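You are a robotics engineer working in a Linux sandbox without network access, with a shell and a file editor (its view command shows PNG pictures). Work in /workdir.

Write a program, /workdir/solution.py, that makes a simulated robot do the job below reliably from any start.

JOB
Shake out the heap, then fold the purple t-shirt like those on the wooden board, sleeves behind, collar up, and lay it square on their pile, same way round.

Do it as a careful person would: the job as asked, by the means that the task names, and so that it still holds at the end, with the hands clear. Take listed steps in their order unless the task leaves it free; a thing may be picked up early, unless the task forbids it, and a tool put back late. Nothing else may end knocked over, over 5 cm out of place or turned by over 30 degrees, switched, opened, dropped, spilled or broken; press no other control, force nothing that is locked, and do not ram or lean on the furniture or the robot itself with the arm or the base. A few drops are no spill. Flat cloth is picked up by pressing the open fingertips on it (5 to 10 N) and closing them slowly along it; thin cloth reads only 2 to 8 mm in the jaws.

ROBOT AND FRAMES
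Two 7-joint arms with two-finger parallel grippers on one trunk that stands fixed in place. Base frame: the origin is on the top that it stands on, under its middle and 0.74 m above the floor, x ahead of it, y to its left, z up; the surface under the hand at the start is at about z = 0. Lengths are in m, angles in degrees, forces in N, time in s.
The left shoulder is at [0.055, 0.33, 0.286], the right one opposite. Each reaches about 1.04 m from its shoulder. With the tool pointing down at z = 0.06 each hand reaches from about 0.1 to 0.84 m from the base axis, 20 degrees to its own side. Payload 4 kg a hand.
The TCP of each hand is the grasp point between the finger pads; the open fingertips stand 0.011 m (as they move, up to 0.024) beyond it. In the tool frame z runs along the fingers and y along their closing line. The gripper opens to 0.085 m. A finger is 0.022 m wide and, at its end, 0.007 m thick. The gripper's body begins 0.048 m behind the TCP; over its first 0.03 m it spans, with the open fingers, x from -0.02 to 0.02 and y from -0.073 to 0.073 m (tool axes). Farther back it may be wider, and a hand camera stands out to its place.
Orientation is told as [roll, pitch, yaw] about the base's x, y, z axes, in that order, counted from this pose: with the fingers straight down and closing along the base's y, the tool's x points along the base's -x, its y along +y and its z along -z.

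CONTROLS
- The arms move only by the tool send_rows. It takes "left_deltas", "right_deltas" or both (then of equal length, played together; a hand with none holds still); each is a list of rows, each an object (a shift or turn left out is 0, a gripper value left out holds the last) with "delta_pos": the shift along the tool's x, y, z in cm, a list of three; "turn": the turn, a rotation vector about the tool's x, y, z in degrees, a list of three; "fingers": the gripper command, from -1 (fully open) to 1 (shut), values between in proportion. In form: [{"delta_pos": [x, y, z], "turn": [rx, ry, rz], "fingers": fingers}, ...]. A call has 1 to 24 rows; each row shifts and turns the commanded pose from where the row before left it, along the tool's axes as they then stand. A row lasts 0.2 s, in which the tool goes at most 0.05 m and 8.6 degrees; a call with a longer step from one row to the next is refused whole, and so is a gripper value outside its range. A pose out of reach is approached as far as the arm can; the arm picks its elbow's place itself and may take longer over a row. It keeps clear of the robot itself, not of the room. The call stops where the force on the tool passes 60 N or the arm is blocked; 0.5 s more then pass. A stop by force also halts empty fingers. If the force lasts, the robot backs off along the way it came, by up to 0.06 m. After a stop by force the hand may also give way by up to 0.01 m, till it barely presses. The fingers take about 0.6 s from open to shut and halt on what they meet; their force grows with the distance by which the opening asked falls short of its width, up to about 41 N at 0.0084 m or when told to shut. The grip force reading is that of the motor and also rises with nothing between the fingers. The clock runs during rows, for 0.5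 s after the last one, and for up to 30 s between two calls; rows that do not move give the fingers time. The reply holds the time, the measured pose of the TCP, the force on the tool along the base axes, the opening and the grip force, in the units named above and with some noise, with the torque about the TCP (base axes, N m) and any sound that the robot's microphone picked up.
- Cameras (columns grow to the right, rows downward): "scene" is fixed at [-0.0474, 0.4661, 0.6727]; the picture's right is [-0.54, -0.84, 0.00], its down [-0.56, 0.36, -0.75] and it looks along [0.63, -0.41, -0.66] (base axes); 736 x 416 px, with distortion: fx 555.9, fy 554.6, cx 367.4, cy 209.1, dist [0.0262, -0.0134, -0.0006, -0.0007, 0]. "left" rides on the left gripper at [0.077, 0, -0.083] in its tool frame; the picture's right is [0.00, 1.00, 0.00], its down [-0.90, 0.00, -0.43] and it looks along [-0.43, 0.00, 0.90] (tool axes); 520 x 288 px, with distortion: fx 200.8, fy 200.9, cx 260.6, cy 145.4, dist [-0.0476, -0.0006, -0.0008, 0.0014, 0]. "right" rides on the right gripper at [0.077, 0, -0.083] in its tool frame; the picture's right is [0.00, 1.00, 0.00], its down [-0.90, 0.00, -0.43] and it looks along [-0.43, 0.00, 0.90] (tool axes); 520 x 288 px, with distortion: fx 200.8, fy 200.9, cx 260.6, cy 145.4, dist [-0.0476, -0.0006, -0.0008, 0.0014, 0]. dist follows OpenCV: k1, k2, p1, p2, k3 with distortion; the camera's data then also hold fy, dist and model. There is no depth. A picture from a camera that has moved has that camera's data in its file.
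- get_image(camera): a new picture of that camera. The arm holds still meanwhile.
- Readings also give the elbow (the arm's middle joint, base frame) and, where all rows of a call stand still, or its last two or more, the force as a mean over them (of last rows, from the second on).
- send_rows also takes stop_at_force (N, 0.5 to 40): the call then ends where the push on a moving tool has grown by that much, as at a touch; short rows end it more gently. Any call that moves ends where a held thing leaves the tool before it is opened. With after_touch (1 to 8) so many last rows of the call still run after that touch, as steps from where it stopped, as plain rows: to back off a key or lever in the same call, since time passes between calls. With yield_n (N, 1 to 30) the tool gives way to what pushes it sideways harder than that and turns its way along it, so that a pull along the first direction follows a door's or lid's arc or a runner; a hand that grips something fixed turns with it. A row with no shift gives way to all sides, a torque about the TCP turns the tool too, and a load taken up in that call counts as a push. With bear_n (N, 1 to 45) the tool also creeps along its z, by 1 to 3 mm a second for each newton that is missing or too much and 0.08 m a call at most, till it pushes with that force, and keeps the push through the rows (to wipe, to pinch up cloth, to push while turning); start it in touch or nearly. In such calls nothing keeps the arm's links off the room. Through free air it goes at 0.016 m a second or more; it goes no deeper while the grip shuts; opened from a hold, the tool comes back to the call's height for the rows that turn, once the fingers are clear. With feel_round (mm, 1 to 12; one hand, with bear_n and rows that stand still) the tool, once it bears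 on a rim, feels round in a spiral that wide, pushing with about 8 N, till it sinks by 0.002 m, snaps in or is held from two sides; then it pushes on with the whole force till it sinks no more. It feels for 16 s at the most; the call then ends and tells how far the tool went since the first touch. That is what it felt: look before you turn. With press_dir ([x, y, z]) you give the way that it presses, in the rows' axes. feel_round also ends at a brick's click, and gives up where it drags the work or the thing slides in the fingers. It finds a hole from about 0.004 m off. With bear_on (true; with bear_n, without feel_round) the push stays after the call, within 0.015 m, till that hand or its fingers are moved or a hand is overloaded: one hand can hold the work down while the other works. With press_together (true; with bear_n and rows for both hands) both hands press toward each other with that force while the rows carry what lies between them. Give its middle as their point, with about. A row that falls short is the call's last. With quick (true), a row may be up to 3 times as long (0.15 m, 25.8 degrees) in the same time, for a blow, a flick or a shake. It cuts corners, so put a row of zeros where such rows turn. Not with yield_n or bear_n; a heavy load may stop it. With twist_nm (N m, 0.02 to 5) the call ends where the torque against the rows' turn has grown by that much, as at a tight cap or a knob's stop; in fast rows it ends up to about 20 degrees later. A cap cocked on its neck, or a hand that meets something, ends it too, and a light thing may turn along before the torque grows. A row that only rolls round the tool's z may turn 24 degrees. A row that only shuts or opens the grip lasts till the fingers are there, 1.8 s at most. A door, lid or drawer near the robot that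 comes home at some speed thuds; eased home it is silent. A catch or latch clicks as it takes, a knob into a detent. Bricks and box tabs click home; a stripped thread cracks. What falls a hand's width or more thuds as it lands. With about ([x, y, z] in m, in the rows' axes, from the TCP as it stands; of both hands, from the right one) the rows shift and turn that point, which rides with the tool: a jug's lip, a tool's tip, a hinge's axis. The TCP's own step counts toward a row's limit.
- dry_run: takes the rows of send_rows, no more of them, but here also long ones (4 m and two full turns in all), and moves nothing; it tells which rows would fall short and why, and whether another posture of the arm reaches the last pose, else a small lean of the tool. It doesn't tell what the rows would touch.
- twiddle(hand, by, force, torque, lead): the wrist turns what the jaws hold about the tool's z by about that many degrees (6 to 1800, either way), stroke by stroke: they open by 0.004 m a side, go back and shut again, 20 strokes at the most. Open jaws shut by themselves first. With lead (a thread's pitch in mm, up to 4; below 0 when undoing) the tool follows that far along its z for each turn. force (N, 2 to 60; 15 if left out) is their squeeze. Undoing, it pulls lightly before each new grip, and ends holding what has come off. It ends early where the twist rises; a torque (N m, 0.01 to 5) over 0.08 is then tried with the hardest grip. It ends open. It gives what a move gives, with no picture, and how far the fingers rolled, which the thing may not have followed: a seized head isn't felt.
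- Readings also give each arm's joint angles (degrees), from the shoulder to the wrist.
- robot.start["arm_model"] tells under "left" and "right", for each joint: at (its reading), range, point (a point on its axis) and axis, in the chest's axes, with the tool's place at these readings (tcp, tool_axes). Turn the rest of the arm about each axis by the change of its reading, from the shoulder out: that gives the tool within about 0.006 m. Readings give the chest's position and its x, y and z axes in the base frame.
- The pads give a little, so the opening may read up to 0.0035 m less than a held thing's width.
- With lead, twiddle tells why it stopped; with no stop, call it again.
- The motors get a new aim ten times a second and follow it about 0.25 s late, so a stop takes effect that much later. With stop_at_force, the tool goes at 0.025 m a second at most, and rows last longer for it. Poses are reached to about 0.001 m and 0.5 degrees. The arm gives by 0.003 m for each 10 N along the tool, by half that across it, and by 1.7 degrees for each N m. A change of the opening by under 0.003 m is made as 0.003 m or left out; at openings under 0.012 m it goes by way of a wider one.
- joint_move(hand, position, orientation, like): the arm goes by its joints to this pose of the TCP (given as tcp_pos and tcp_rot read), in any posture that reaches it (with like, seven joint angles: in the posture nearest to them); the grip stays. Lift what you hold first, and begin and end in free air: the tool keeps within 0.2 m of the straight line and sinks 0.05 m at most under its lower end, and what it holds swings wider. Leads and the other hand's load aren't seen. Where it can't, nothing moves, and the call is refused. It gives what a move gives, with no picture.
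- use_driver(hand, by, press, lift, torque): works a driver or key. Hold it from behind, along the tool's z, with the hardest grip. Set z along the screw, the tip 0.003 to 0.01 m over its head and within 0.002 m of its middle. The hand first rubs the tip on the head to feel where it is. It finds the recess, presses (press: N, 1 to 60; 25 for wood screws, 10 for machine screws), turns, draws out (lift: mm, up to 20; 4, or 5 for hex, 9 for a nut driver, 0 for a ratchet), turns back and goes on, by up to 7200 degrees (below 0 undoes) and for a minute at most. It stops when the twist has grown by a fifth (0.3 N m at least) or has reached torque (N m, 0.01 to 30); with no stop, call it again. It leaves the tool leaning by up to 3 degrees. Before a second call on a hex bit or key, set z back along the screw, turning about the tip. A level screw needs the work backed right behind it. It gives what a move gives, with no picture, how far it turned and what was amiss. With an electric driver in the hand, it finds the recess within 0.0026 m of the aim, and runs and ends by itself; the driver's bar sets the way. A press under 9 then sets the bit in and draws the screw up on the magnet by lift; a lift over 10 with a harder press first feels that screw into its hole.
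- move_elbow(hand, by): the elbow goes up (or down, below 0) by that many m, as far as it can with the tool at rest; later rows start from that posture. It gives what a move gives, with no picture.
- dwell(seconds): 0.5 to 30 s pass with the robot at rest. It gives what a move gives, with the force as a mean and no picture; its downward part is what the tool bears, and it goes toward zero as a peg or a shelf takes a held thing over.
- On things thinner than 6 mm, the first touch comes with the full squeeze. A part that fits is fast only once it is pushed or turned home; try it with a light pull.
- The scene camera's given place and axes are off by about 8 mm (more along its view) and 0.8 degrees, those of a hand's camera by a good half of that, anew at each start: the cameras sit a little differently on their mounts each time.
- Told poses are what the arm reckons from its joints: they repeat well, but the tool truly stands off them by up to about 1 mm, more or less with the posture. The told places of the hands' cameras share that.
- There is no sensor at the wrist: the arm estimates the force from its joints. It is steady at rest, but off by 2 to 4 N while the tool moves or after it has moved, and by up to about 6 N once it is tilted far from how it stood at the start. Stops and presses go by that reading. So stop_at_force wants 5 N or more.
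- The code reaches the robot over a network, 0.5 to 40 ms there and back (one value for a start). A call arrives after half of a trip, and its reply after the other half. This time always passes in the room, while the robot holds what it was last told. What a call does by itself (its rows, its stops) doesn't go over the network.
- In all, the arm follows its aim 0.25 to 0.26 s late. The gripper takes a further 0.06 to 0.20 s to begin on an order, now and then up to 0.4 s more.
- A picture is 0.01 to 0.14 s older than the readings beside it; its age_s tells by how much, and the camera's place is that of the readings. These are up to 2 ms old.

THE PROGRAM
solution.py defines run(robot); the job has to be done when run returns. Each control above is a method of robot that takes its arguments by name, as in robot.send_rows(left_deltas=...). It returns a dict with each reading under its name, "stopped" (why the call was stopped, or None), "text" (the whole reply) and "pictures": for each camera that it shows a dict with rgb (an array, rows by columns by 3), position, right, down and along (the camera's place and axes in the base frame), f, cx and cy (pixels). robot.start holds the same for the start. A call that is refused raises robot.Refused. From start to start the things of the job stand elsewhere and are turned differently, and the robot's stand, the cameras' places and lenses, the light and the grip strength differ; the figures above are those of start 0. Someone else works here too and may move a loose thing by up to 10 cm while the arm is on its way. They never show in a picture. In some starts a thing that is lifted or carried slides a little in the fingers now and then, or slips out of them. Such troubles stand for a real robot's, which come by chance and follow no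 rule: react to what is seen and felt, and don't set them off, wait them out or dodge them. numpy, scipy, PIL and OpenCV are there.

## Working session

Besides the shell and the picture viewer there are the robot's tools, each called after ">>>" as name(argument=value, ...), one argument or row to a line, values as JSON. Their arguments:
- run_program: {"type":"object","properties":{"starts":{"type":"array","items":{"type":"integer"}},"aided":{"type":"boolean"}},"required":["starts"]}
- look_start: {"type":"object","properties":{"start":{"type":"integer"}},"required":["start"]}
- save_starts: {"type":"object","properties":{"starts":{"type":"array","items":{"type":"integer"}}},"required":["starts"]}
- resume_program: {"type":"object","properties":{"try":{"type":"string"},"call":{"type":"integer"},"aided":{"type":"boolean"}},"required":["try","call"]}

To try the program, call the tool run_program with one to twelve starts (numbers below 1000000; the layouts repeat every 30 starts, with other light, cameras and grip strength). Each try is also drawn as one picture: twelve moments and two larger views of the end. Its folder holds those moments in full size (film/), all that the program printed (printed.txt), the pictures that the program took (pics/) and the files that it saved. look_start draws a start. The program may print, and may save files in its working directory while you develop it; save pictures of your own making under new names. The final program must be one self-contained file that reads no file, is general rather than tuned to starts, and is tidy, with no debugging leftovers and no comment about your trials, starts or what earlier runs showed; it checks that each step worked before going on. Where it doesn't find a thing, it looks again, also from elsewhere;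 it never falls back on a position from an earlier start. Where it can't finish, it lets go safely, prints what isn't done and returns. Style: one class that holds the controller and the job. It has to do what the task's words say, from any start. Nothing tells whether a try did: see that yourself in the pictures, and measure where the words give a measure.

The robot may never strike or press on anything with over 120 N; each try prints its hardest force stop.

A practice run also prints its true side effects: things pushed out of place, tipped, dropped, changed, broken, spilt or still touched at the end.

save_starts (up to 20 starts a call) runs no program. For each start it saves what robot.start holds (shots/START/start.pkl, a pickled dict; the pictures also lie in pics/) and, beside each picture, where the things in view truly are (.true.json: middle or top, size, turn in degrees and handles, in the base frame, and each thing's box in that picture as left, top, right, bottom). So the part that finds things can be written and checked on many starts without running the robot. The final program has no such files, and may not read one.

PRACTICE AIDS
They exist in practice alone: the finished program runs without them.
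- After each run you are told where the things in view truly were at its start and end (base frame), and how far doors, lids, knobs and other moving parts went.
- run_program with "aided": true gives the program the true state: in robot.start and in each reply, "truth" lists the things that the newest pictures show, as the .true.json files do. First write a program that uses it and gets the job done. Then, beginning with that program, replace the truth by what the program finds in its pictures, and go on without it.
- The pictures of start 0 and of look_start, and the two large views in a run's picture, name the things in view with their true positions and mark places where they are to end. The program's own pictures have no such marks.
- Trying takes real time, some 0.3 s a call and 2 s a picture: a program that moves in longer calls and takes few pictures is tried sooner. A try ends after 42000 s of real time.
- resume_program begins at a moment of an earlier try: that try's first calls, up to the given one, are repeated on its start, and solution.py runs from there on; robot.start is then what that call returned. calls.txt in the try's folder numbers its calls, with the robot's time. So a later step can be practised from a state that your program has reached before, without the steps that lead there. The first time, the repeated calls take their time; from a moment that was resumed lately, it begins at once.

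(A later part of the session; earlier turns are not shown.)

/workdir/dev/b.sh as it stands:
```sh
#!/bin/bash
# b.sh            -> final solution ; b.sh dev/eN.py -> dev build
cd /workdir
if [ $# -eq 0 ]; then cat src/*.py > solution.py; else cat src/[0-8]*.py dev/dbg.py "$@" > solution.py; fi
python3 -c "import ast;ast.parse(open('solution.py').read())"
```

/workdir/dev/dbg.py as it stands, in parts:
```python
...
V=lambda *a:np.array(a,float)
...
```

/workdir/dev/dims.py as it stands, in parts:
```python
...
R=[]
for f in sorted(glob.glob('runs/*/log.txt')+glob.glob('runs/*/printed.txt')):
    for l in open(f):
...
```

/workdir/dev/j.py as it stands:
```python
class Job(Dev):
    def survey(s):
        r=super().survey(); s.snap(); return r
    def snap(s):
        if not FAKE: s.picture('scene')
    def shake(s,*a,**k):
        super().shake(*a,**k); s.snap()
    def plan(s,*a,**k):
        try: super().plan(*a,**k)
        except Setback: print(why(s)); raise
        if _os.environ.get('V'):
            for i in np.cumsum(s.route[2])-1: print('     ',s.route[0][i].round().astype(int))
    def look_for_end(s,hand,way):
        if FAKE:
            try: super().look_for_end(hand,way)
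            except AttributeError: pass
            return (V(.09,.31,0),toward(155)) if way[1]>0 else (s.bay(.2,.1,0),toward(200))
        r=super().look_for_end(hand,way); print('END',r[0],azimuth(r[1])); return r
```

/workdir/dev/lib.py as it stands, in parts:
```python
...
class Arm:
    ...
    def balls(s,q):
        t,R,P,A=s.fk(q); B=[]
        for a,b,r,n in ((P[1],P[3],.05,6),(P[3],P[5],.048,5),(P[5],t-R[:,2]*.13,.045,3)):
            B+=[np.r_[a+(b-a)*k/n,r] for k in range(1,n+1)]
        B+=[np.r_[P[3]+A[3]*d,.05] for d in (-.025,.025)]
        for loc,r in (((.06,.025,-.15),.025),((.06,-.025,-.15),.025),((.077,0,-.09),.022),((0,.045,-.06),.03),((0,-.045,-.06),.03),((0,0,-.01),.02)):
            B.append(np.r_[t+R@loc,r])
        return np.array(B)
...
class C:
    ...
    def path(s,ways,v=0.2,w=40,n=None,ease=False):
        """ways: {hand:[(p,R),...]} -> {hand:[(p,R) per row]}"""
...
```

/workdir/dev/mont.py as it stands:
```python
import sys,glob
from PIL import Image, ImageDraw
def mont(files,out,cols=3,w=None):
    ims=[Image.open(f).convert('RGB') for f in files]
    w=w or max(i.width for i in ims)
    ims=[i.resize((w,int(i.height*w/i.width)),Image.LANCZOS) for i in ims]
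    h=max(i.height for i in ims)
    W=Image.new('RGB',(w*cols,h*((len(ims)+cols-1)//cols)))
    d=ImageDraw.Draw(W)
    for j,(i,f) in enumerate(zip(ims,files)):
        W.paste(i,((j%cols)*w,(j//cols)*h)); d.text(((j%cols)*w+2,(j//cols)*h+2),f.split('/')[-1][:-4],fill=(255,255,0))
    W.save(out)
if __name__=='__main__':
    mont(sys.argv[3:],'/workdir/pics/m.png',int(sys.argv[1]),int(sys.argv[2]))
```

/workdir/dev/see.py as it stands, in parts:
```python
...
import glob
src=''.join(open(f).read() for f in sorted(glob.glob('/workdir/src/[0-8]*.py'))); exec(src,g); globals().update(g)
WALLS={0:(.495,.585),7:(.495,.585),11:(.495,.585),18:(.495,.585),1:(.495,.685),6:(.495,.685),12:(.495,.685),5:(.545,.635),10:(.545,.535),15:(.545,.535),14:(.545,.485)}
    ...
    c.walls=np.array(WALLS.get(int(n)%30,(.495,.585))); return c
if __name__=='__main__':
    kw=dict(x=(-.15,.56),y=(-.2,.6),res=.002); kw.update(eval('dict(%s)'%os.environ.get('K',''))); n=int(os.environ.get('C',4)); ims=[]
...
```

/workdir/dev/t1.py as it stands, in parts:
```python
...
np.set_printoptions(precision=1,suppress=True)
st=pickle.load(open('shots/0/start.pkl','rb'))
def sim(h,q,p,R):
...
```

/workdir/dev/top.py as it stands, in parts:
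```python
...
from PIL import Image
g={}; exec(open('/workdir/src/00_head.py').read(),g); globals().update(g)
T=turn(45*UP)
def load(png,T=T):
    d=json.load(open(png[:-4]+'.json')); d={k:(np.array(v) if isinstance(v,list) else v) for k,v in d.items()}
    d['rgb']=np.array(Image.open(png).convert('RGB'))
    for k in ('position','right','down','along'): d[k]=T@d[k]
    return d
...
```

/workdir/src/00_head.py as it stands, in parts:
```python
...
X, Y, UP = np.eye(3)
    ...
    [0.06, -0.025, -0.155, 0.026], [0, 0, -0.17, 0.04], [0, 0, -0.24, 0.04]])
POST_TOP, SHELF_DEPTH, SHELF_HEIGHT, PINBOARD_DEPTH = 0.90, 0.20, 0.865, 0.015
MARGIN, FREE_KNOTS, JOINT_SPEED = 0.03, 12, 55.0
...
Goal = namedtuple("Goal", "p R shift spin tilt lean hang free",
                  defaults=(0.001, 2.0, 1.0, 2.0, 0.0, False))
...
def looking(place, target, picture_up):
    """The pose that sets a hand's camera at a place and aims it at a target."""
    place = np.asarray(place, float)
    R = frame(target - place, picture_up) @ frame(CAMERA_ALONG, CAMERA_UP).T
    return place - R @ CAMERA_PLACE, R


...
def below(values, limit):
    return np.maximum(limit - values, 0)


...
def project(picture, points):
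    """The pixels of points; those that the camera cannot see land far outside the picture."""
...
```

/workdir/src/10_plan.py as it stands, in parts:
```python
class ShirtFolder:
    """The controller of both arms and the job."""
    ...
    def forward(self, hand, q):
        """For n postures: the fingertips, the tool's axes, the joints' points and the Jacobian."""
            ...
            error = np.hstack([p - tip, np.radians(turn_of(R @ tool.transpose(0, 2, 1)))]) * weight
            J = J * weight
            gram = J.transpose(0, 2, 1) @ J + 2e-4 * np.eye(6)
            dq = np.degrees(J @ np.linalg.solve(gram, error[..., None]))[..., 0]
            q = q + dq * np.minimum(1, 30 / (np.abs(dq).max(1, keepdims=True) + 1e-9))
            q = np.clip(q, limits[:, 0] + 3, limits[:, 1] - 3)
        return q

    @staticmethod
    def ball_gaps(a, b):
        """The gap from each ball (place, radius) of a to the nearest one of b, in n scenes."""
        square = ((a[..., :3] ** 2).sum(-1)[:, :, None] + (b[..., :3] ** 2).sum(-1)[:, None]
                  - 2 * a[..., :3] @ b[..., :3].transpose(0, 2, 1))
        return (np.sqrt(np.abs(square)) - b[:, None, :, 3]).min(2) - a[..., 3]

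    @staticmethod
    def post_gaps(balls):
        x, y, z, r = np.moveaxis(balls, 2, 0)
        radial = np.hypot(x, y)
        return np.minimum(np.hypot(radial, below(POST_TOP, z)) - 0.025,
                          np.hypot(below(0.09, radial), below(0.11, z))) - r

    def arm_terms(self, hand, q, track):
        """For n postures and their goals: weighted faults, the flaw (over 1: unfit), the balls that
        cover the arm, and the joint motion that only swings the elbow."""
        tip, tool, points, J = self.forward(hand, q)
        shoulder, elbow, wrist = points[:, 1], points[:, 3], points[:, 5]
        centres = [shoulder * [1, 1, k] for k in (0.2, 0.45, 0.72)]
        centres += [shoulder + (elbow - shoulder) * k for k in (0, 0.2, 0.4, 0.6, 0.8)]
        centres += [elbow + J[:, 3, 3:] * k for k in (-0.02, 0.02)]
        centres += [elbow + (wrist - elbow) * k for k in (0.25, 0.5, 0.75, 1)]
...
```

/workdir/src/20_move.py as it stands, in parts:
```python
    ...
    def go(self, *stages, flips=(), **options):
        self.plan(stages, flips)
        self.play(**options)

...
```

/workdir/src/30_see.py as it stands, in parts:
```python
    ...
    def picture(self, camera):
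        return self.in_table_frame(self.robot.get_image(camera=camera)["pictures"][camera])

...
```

```bash
cd /workdir && cat > dev/body.py <<'E'
import sys,re,glob,pickle,os
sys.path.insert(0,'dev'); os.environ['FAKE']='1'
exec(''.join(open(f).read() for f in sorted(glob.glob('src/[0-8]*.py'))))
np.set_printoptions(precision=3,suppress=True,linewidth=200)
class R: start=pickle.load(open('shots/0/start.pkl','rb'))
c=ShirtFolder(R)
if __name__=='__main__':
  rows=[]
  for f in sorted(glob.glob('runs/*/log.txt')):
    for l in open(f):
        for h,q in re.findall(r' ([lr])\[[^\]]*\] q(\[.*?\])',l):
            hand={'l':'left','r':'right'}[h]; q=np.array(eval(q),float)
            tip,tool,P,J=c.forward(hand,q[None]); P=P[0]; tip=tip[0]
            segs=[(P[1],P[3]),(P[3],P[5]),(P[5],tip)]
            d=[]
            for a,b in segs:
                s=np.linspace(a,b,30); dd=np.hypot(np.hypot(s[:,0],s[:,1]),below(.89,s[:,2])); d.append((dd.min().round(3),s[dd.argmin(),2].round(2)))
            bad=hand+' hand out' in l
            rows.append((min(d)[0],bad,f[5:16],l.split()[0],h,q.astype(int).tolist(),d,P[3],P[5],tip))
  for r in rows:
    if r[1]: print('BAD',*[str(x).replace('np.float64','') for x in r[2:]])
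  for r in sorted([r for r in rows if not r[1]],key=lambda r:r[0])[:8]: print('ok',*[str(x).replace('np.float64','') for x in r[2:]])
E
python3 dev/body.py; ls runs/012_start0; cut -c1-220 runs/012_start0/log.txt | head -30
```

```text
BAD 010_start12 #39 r [87, 116, 174, 97, -14, 107, -12] [((0.094), (0.13)), ((0.108), (0.1)), ((0.161), (0.4))] [0.038 0.101 0.101] [0.001 0.204 0.396] [ 0.264 -0.003  0.398]
BAD 010_start5/ #39 r [87, 116, 175, 97, -14, 107, -18] [((0.094), (0.13)), ((0.108), (0.1)), ((0.157), (0.4))] [0.038 0.101 0.101] [-0.003  0.2    0.397] [ 0.261 -0.004  0.4  ]
BAD 011_start0/ #4 l [-120, -23, -141, 112, -35, 52, 17] [((0.219), (0.67)), ((0.219), (0.67)), ((0.358), (0.15))] [-0.029  0.217  0.672] [0.18  0.342 0.473] [0.222 0.28  0.148]
BAD 011_start0/ #4 r [45, 7, -3, 85, -8, 73, 141] [((0.314), (0.7)), ((0.27), (0.7)), ((0.311), (0.69))] [ 0.279 -0.145  0.704] [0.261 0.169 0.693] [0.212 0.254 0.374]
BAD 011_start1/ #5 l [2, 18, 13, 1, -101, 101, 63] [((0.341), (0.29)), ((0.382), (0.69)), ((0.276), (0.92))] [-0.092  0.371  0.686] [-0.012  0.437  0.983] [0.2   0.187 0.92 ]
BAD 011_start2/ #5 l [-83, -47, 17, 48, 61, -107, 136] [((0.032), (0.57)), ((0.028), (0.64)), ((0.014), (0.88))] [-0.006  0.031  0.574] [-0.056 -0.007  0.883] [0.256 0.109 0.853]
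BAD 013_start0/ #50 r [-47, -33, -112, 78, 12, 106, -119] [((0.201), (0.64)), ((0.042), (0.63)), ((0.088), (0.54))] [ 0.038 -0.198  0.636] [-0.084  0.092  0.624] [0.152 0.081 0.39 ]
BAD 014_start0/ #3 r [64, -26, -33, 92, -26, 80, 72] [((0.339), (0.29)), ((0.221), (0.77)), ((0.169), (0.53))] [ 0.336 -0.372  0.663] [ 0.095 -0.2    0.767] [-0.074 -0.155  0.483]
BAD 014_start1/ #3 r [65, -27, -32, 92, -23, 79, 71] [((0.339), (0.29)), ((0.23), (0.77)), ((0.155), (0.51))] [ 0.342 -0.377  0.659] [ 0.101 -0.207  0.769] [-0.067 -0.14   0.488]
BAD 014_start14 #5 r [90, 5, -40, 90, -24, 76, 47] [((0.305), (0.71)), ((0.146), (0.69)), ((0.153), (0.68))] [ 0.255 -0.168  0.706] [-0.058 -0.142  0.685] [-0.134 -0.283  0.392]
BAD 014_start6/ #3 r [62, -29, -32, 92, -24, 80, 75] [((0.339), (0.29)), ((0.239), (0.77)), ((0.15), (0.49))] [ 0.336 -0.393  0.652] [ 0.105 -0.214  0.77 ] [-0.061 -0.137  0.491]
BAD 014_start8/ #5 r [77, 6, -52, 95, -27, 78, 68] [((0.304), (0.71)), ((0.134), (0.66)), ((0.139), (0.66))] [ 0.259 -0.158  0.705] [-0.051 -0.13   0.658] [-0.096 -0.298  0.374]
BAD 014_start9/ #5 r [76, 6, -53, 91, -26, 78, 63] [((0.304), (0.71)), ((0.132), (0.68)), ((0.138), (0.68))] [ 0.26  -0.158  0.705] [-0.052 -0.128  0.68 ] [-0.118 -0.288  0.396]
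BAD 016_start5/ #37 r [-17, -38, -40, 58, 6, 95, 41] [((0.304), (0.48)), ((0.139), (0.87)), ((0.112), (0.83))] [ 0.042 -0.321  0.615] [ 0.011 -0.139  0.869] [0.238 0.056 0.721]
ok 010_start12 #33 r [103, 35, 96, 52, 43, 107, -12] [((0.089), (0.63)), ((0.081), (0.65)), ((0.244), (0.8))] [ 0.072 -0.051  0.627] [0.127 0.208 0.797] [0.422 0.069 0.725]
ok 011_start5/ #5 l [26, -15, -47, 93, -112, -20, -159] [((0.341), (0.29)), ((0.096), (0.73)), ((0.086), (0.73))] [-0.296  0.251  0.691] [-0.027  0.092  0.73 ] [0.301 0.036 0.748]
ok 011_start12 #5 l [32, -14, -43, 94, -108, -22, -164] [((0.34), (0.29)), ((0.1), (0.73)), ((0.091), (0.73))] [-0.291  0.264  0.693] [-0.027  0.097  0.727] [0.302 0.042 0.742]
ok 011_start10 #17 r [47, -10, -36, 111, -138, -31, -28] [((0.34), (0.29)), ((0.102), (0.63)), ((0.093), (0.61))] [ 0.28  -0.272  0.7  ] [ 0.098 -0.026  0.629] [0.057 0.255 0.454]
ok 010_start5/ #34 r [129, 24, 101, 54, 48, 103, 3] [((0.189), (0.67)), ((0.095), (0.79)), ((0.131), (0.85))] [ 0.098 -0.161  0.668] [0.093 0.092 0.854] [0.41  0.073 0.754]
ok 010_start5/ #35 r [130, 23, 99, 54, 49, 104, 2] [((0.196), (0.67)), ((0.095), (0.79)), ((0.127), (0.85))] [ 0.104 -0.165  0.671] [0.09  0.09  0.854] [0.406 0.077 0.75 ]
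ok 010_start12 #34 r [86, 44, 95, 47, 49, 108, -8] [((0.099), (0.58)), ((0.099), (0.58)), ((0.337), (0.75))] [0.091 0.04  0.584] [0.178 0.294 0.748] [0.425 0.07  0.757]
ok 010_start12 #35 r [86, 44, 94, 48, 50, 108, -8] [((0.099), (0.58)), ((0.099), (0.58)), ((0.34), (0.75))] [0.091 0.04  0.584] [0.181 0.296 0.742] [0.426 0.07  0.755]
calls.txt
film
film.png
log.txt
pics
printed.txt
solution.py
walls [0.502 0.584] 43.99999999999999
[-0.012  0.46   0.275] [0.226 0.301 0.265]
== left to right ['stopped', 'text', 'left hand would fall short', 'pictures']
left hand would fall short: row 16, 17, 18, 19, 20, 21, 22, 23, 24 (row 16: the arm would meet the other arm; short by 0.01 m and 0.0 degrees; no clear posture reaches the last pose from here; it does with the tool turne
    2 arms 0.132 (16,15) Lpost 0.066(8) Lself 0.112(18) Rpost 0.164(9) Rself 0.260(20)
    3 arms 0.120 (16,15) Lpost 0.059(8) Lself 0.114(18) Rpost 0.164(9) Rself 0.260(20)
    4 arms 0.109 (16,15) Lpost 0.052(8) Lself 0.116(18) Rpost 0.164(9) Rself 0.260(20)
    5 arms 0.097 (16,15) Lpost 0.046(8) Lself 0.119(18) Rpost 0.164(9) Rself 0.260(20)
    6 arms 0.085 (16,15) Lpost 0.040(8) Lself 0.122(18) Rpost 0.164(9) Rself 0.260(20)
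    7 arms 0.073 (16,15) Lpost 0.034(8) Lself 0.126(18) Rpost 0.164(9) Rself 0.260(20)
    8 arms 0.061 (16,15) Lpost 0.029(8) Lself 0.130(18) Rpost 0.164(9) Rself 0.260(20)
    9 arms 0.050 (16,15) Lpost 0.023(8) Lself 0.132(18) Rpost 0.164(9) Rself 0.260(20)
    10 arms 0.038 (16,15) Lpost 0.018(8) Lself 0.135(18) Rpost 0.164(9) Rself 0.260(20)
    11 arms 0.026 (16,15) Lpost 0.013(8) Lself 0.138(18) Rpost 0.164(9) Rself 0.260(20)
    12 arms 0.015 (16,15) Lpost 0.009(8) Lself 0.142(18) Rpost 0.164(9) Rself 0.260(20)
    13 arms 0.003 (16,15) Lpost 0.005(8) Lself 0.145(18) Rpost 0.164(9) Rself 0.260(20)
    14 arms -0.008 (16,15) Lpost 0.001(8) Lself 0.150(18) Rpost 0.164(9) Rself 0.260(20)
    15 arms -0.019 (16,15) Lpost -0.002(8) Lself 0.154(18) Rpost 0.164(9) Rself 0.260(20)
    16 arms -0.028 (16,15) Lpost -0.005(8) Lself 0.159(18) Rpost 0.164(9) Rself 0.260(20)
    17 arms -0.034 (16,15) Lpost -0.007(8) Lself 0.164(18) Rpost 0.164(9) Rself 0.260(20)
    18 arms -0.034 (16,15) Lpost -0.009(8) Lself 0.168(19) Rpost 0.164(9) Rself 0.260(20)
    19 arms -0.037 (20,19) Lpost -0.011(8) Lself 0.170(19) Rpost 0.164(9) Rself 0.260(20)
    20 arms -0.042 (13,13) Lpost -0.012(8) Lself 0.173(19) Rpost 0.164(9) Rself 0.260(20)
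    21 arms -0.054 (13,13) Lpost -0.012(8) Lself 0.175(19) Rpost 0.164(9) Rself 0.260(20)
    22 arms -0.066 (13,13) Lpost -0.012(8) Lself 0.178(19) Rpost 0.164(9) Rself 0.260(20)
    23 arms -0.078 (13,13) Lpost -0.012(8) Lself 0.181(19) Rpost 0.164(9) Rself 0.260(20)
    24 arms -0.089 (13,13) Lpost -0.011(8) Lself 0.185(19) Rpost 0.164(9) Rself 0.260(20)
== both follow ['stopped', 'text', 'every row is in reach', 'pictures']
every row is in reach
    2 arms 0.151 (16,15) Lpost 0.066(8) Lself 0.112(18) Rpost 0.170(9) Rself 0.255(20)
```

```bash
cd /workdir && cat > dev/postpics.py <<'E'
import sys,glob; sys.path.insert(0,'dev')
from top import *
R=[]
for f in glob.glob('runs/*/pics/*_left.json')+glob.glob('runs/*/pics/*_right.json'):
    d=json.load(open(f)); d={k:(np.array(v) if isinstance(v,list) else v) for k,v in d.items()}
    for k in ('position','right','down','along'): d[k]=T@d[k]
    zs=np.arange(0,1.25,.05); uv=project(d,np.c_[0*zs,0*zs,zs]); ok=(uv[:,0]>5)&(uv[:,0]<515)&(uv[:,1]>5)&(uv[:,1]<283)
    if ok.any(): R.append((zs[ok].max(),zs[ok].min(),f,d['position'].round(2)))
for r in sorted(R,key=lambda r:-r[0])[:24]: print('%.2f %.2f'%r[:2],*r[2:])
E
python3 dev/postpics.py; python3 dev/mont.py 2 620 runs/014_start{1,14}/pics/002_right.png runs/016_start5/pics/{059_left,060_right}.png
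```

```text
1.20 0.90 runs/007_start0/pics/013_left.json [-0.11  0.25  0.92]
1.20 0.90 runs/007_start0/pics/022_left.json [-0.11  0.25  0.92]
1.20 0.00 runs/009_start2/pics/015_right.json [ 0.26 -0.37  0.35]
1.20 0.00 runs/009_start2/pics/005_right.json [ 0.26 -0.37  0.35]
1.20 0.00 runs/009_start2/pics/019_right.json [ 0.26 -0.37  0.35]
0.95 0.00 runs/009_start5/pics/005_right.json [ 0.23 -0.38  0.33]
0.95 0.00 runs/009_start5/pics/019_right.json [ 0.23 -0.38  0.33]
0.95 0.00 runs/009_start5/pics/023_right.json [ 0.23 -0.38  0.33]
0.80 0.50 runs/007_start0/pics/005_left.json [-0.15  0.32  0.55]
0.65 0.30 runs/006_start0/pics/018_left.json [-0.25  0.32  0.55]
0.65 0.30 runs/006_start0/pics/015_left.json [-0.25  0.32  0.55]
0.50 0.00 runs/005_start0/pics/014_left.json [0.04 0.4  0.42]
0.45 0.00 runs/005_start0/pics/008_right.json [0.28 0.27 0.45]
0.40 0.00 runs/010_start0/pics/035_left.json [0.09 0.28 0.55]
0.40 0.00 runs/005_start0/pics/012_left.json [0.05 0.44 0.46]
0.40 0.00 runs/005_start0/pics/006_right.json [0.29 0.28 0.46]
0.35 0.00 runs/010_start5/pics/036_left.json [0.1  0.29 0.55]
0.35 0.00 runs/013_start10/pics/069_left.json [0.11 0.3  0.55]
0.35 0.00 runs/015_start5/pics/059_left.json [0.11 0.3  0.55]
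0.35 0.00 runs/010_start12/pics/035_left.json [0.1  0.29 0.55]
0.35 0.00 runs/010_start0/pics/052_left.json [0.1  0.29 0.55]
0.35 0.00 runs/013_start9/pics/053_left.json [0.1  0.3  0.55]
0.35 0.00 runs/013_start5/pics/069_left.json [0.11 0.3  0.55]
0.35 0.00 runs/013_start5/pics/002_left.json [0.11 0.31 0.55]
```

View /workdir/pics/m.png

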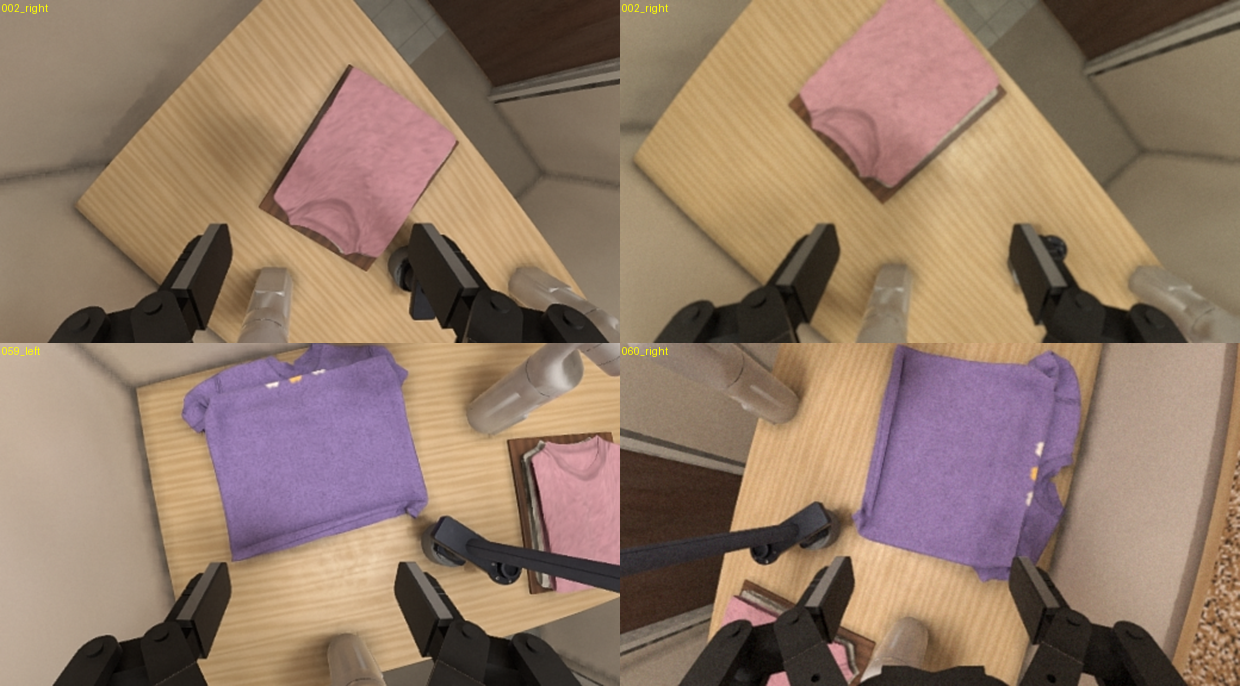

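```bash
cd /workdir && cat > dev/postov.py <<'E'
import sys; sys.path.insert(0,'dev')
from top import *
ims=[]
for f in sys.argv[1:]:
    p=load(f); im=cv2.resize(p['rgb'],None,fx=1.5,fy=1.5,interpolation=cv2.INTER_CUBIC)
    for (x,y),col in (((0,0),(255,0,0)),((-.06,-.06),(0,255,0))):
        for z in np.arange(0,1.21,.1):
            u,v=(project(p,np.array([x,y,z]))*1.5).astype(int); cv2.circle(im,(u,v),2,col,-1)
            if x==0: cv2.putText(im,'%.1f'%z,(u+8,v+12),0,.4,(255,255,0))
    ims.append(im)
Image.fromarray(np.vstack([np.hstack(ims[i:i+2]) for i in range(0,len(ims),2)])).save('pics/m.png')
E
python3 dev/postov.py runs/009_start2/pics/005_right.png runs/009_start5/pics/005_right.png runs/007_start0/pics/013_left.png runs/016_start5/pics/060_right.png
```

```text
(no output)
```

View /workdir/pics/m.png

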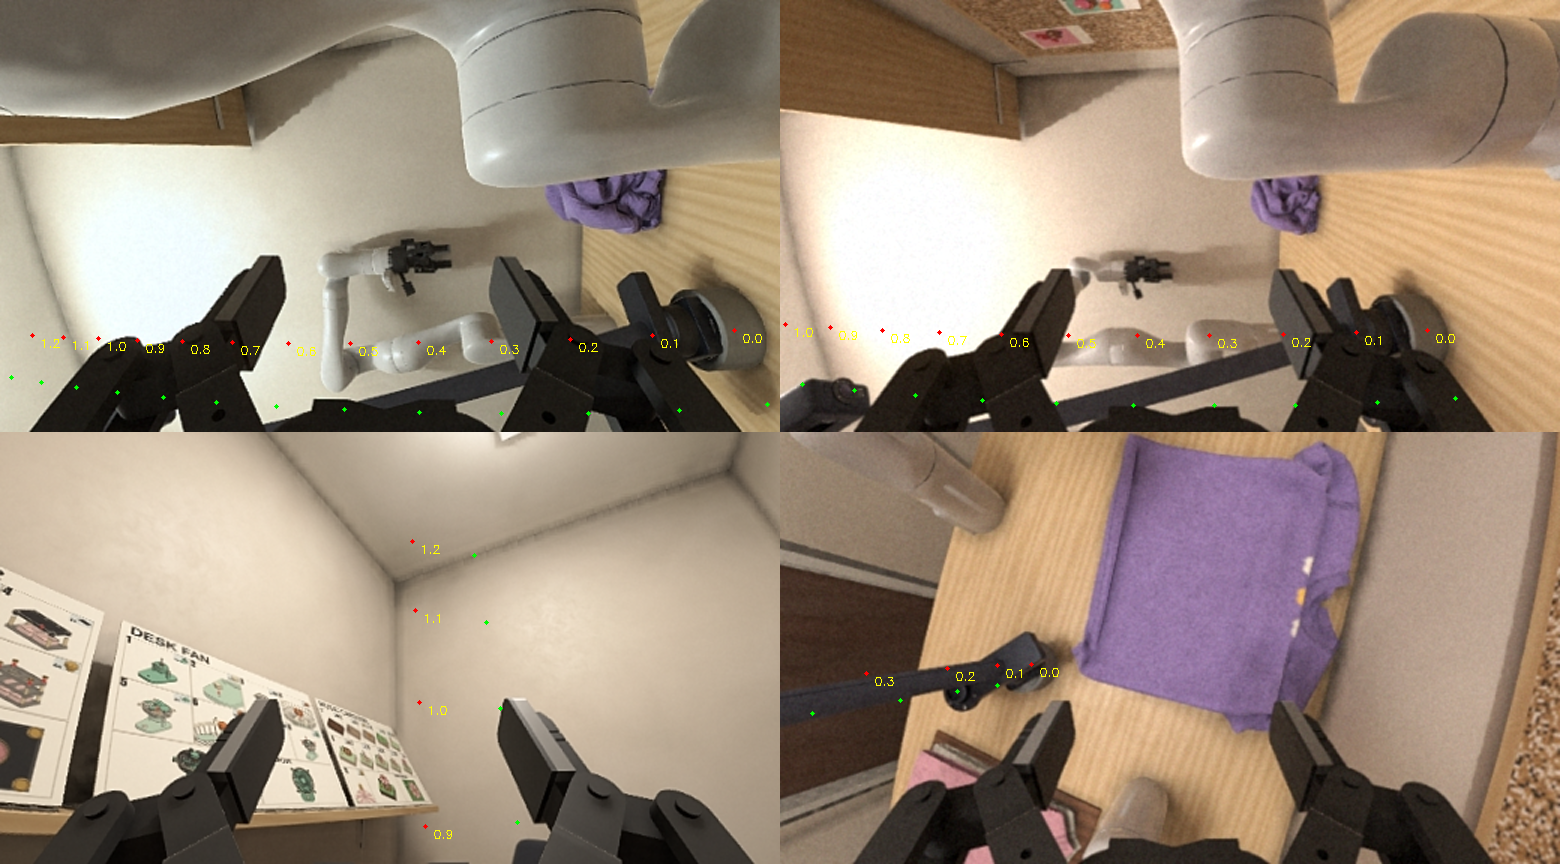

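```bash
cd /workdir && python3 - <<'E'
import re
s=open('src/10_plan.py').read()
old=s[s.index("    @staticmethod\n    def post_gaps"):s.index("    def arm_terms")]
new='''    @staticmethod
    def post_gaps(balls):
        """The gaps of balls to the camera mast between the arms."""
        start, run = MAST[:, :3], MAST[:, 3:6] - MAST[:, :3]
        offset = balls[:, :, None, :3] - start
        share = np.clip((offset * run).sum(-1) / (run * run).sum(-1), 0, 1)
        gaps = np.linalg.norm(offset - share[..., None] * run, axis=-1) - MAST[:, 6]
        return gaps.min(2) - balls[..., 3]

'''
open('src/10_plan.py','w').write(s.replace(old,new))
s=open('src/00_head.py').read()
s=s.replace("POST_TOP, SHELF_DEPTH, SHELF_HEIGHT, PINBOARD_DEPTH = 0.90, 0.20, 0.865, 0.015","""# Capsules (two ends, radius) that cover the robot's camera mast.
MAST = np.array([[0, 0, 0, 0, 0, 0.06, 0.05], [0.025, 0.025, 0.1, -0.05, -0.05, 0.1, 0.035],
                 [0, 0, 0.1, -0.11, -0.11, 0.85, 0.03], [-0.11, -0.11, 0.85, -0.08, -0.08, 0.9, 0.1]])
SHELF_DEPTH, SHELF_HEIGHT, PINBOARD_DEPTH = 0.20, 0.865, 0.015""")
open('src/00_head.py','w').write(s)
E
cat > dev/e12.py <<'E'
def exp(robot):
    c=Job(robot)
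    def look(h,place,target):
        c.go({h:Goal(*looking(place,V(*target),UP),.03,20,20,8,0.,True)},openings={h:.085}); c.picture(h)
    look('left',(.15,.35,.75),(-.08,-.08,.78))
    look('left',(-.42,.28,.82),(-.08,-.08,.74))
    look('left',(-.48,.0,.8),(-.08,-.08,.74))
    look('left',(-.42,.12,.35),(0,0,.12))
E
dev/b.sh dev/j.py dev/e12.py && V=1 python3 dev/fake.py 1 | cut -c1-200 | grep -v pic
```

```text
walls [0.498 0.694] 45.00000000000001
  plan flaw 0.60 cost 41 tries 1 in 0.4s
      [-133  -82  -43   89   74   96  -35   47   19   24   78   -7   77   68]
#1 t2.9 rt1 send l[-0.578  0.319  0.746] q[-51, -36, 30, 72, 34, 69, -99] Fz0.0 w0.0853 r[0.217 0.306 0.265] q[51, 28, 2, 78, -4, 74, 123] Fz0.0 w0.0853  
#2 t6.2 rt1 send l[0.085 0.242 0.729] q[-132, -81, -45, 89, 75, 98, -36] Fz0.0 w0.0853 r[0.403 0.278 0.347] q[47, 18, 24, 79, -8, 77, 68] Fz0.0 w0.0853  
  plan flaw 0.60 cost 49 tries 1 in 0.3s
      [-70  42 101  85  73 101 -81  53  19  20  78  -6  76  69]
#4 t9.3 rt1 send l[-0.61   0.216  0.622] q[-70, -27, 31, 87, 47, 71, -59] Fz0.0 w0.0853 r[0.336 0.298 0.337] q[52, 20, 20, 78, -7, 76, 69] Fz0.0 w0.0853  
#5 t12.6 rt1 send l[-0.383  0.177  0.763] q[-71, 45, 106, 85, 69, 97, -79] Fz0.0 w0.0853 r[0.332 0.296 0.342] q[53, 19, 20, 78, -6, 76, 69] Fz0.0 w0.0853  
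  posture off [-1.  4.  4.  0. -4. -4.  2.  0. -0.  0.  0. -0. -0.  0.]
  plan flaw 0.60 cost 26 tries 1 in 0.3s
      [-125   51   94   65   57   95  -67   60   19   15   78   -5   76   73]
#7 t16.3 rt1 send l[-0.375 -0.022  0.745] q[-125, 50, 93, 65, 58, 95, -68] Fz0.0 w0.0853 r[0.234 0.293 0.334] q[60, 19, 15, 79, -5, 76, 73] Fz0.0 w0.0853  
  plan flaw 0.60 cost 16 tries 1 in 0.3s
      [-108   69   66  106   13   90 -110   65   19   11   79   -4   76   76]
#9 t19.8 rt1 send l[-0.341  0.094  0.265] q[-109, 69, 65, 106, 13, 90, -110] Fz0.0 w0.0853 r[0.166 0.278 0.33 ] q[65, 19, 11, 79, -4, 76, 76] Fz0.0 w0.0853  
```

```bash
cd /workdir && ls -la . src dev && wc -l src/* dev/*.py
```

```text
.:
total 96
drwxr-xr-x  9 agent agent  4096 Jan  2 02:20 .
drwxr-xr-x 22 root  root   4096 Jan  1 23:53 ..
drwxr-xr-x  2 agent agent  4096 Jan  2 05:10 dev
drwxr-xr-x  3 agent agent  4096 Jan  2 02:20 old
drwxr-xr-x  2 agent agent  4096 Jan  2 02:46 pics
drwxr-xr-x 57 agent agent  4096 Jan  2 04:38 runs
drwxr-xr-x 22 agent agent  4096 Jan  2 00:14 shots
-rw-r--r--  1 agent agent 51334 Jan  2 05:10 solution.py
drwxr-xr-x  2 agent agent  4096 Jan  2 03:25 src
drwxr-xr-x  3 agent agent  4096 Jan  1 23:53 start0

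dev:
total 160
drwxr-xr-x 2 agent agent 4096 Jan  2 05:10 .
drwxr-xr-x 9 agent agent 4096 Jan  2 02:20 ..
-rwxr-xr-x 1 agent agent  259 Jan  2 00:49 b.sh
-rw-r--r-- 1 agent agent 1220 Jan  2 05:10 body.py
-rw-r--r-- 1 agent agent 1627 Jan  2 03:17 c1.py
-rw-r--r-- 1 agent agent 6226 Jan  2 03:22 dbg.py
-rw-r--r-- 1 agent agent  966 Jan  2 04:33 dims.py
-rw-r--r-- 1 agent agent  623 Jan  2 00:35 e1.py
-rw-r--r-- 1 agent agent 2532 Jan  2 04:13 e10.py
-rw-r--r-- 1 agent agent 3439 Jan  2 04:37 e11.py
-rw-r--r-- 1 agent agent  352 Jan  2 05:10 e12.py
-rw-r--r-- 1 agent agent  639 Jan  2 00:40 e2.py
-rw-r--r-- 1 agent agent  288 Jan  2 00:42 e3.py
-rw-r--r-- 1 agent agent  788 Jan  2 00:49 e4.py
-rw-r--r-- 1 agent agent 2411 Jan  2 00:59 e5.py
-rw-r--r-- 1 agent agent  104 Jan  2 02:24 e6.py
-rw-r--r-- 1 agent agent 1065 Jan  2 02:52 e7.py
-rw-r--r-- 1 agent agent  642 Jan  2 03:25 e8.py
-rw-r--r-- 1 agent agent  672 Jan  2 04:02 e9.py
-rwxr-xr-x 1 agent agent  398 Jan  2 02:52 f.sh
-rw-r--r-- 1 agent agent 2082 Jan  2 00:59 fake.py
-rw-r--r-- 1 agent agent 1881 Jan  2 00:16 geo.py
-rw-r--r-- 1 agent agent  750 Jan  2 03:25 j.py
-rw-r--r-- 1 agent agent 1515 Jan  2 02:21 k1.py
-rw-r--r-- 1 agent agent 1979 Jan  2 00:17 kin.py
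-rw-r--r-- 1 agent agent 8682 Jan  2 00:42 lib.py
-rwxr-xr-x 1 agent agent  122 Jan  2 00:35 mk.sh
-rw-r--r-- 1 agent agent  654 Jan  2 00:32 mont.py
-rw-r--r-- 1 agent agent  565 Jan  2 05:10 postov.py
-rw-r--r-- 1 agent agent  584 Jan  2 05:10 postpics.py
-rw-r--r-- 1 agent agent 1834 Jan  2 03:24 see.py
-rwxr-xr-x 1 agent agent  375 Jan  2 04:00 sheet.sh
-rw-r--r-- 1 agent agent 1354 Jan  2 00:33 t1.py
-rw-r--r-- 1 agent agent  449 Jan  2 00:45 t2.py
-rw-r--r-- 1 agent agent 1487 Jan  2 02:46 top.py
-rw-r--r-- 1 agent agent 2632 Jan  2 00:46 vis.py
-rw-r--r-- 1 agent agent 1874 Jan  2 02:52 x.py

src:
total 60
drwxr-xr-x 2 agent agent  4096 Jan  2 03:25 .
drwxr-xr-x 9 agent agent  4096 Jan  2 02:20 ..
-rw-r--r-- 1 agent agent  7302 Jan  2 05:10 00_head.py
-rw-r--r-- 1 agent agent 17676 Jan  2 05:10 10_plan.py
-rw-r--r-- 1 agent agent  6206 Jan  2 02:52 20_move.py
-rw-r--r-- 1 agent agent  6700 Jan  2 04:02 30_see.py
-rw-r--r-- 1 agent agent  6122 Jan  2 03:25 40_job.py
  177 src/00_head.py
  299 src/10_plan.py
  109 src/20_move.py
  114 src/30_see.py
  110 src/40_job.py
   22 dev/body.py
   31 dev/c1.py
   79 dev/dbg.py
   15 dev/dims.py
   15 dev/e1.py
   37 dev/e10.py
   48 dev/e11.py
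    8 dev/e12.py
   17 dev/e2.py
    5 dev/e3.py
   14 dev/e4.py
   39 dev/e5.py
    4 dev/e6.py
   12 dev/e7.py
   12 dev/e8.py
    7 dev/e9.py
   37 dev/fake.py
   35 dev/geo.py
   18 dev/j.py
   21 dev/k1.py
   42 dev/kin.py
  144 dev/lib.py
   14 dev/mont.py
   11 dev/postov.py
    9 dev/postpics.py
   26 dev/see.py
   17 dev/t1.py
    7 dev/t2.py
   26 dev/top.py
   50 dev/vis.py
   29 dev/x.py
 1660 total
```

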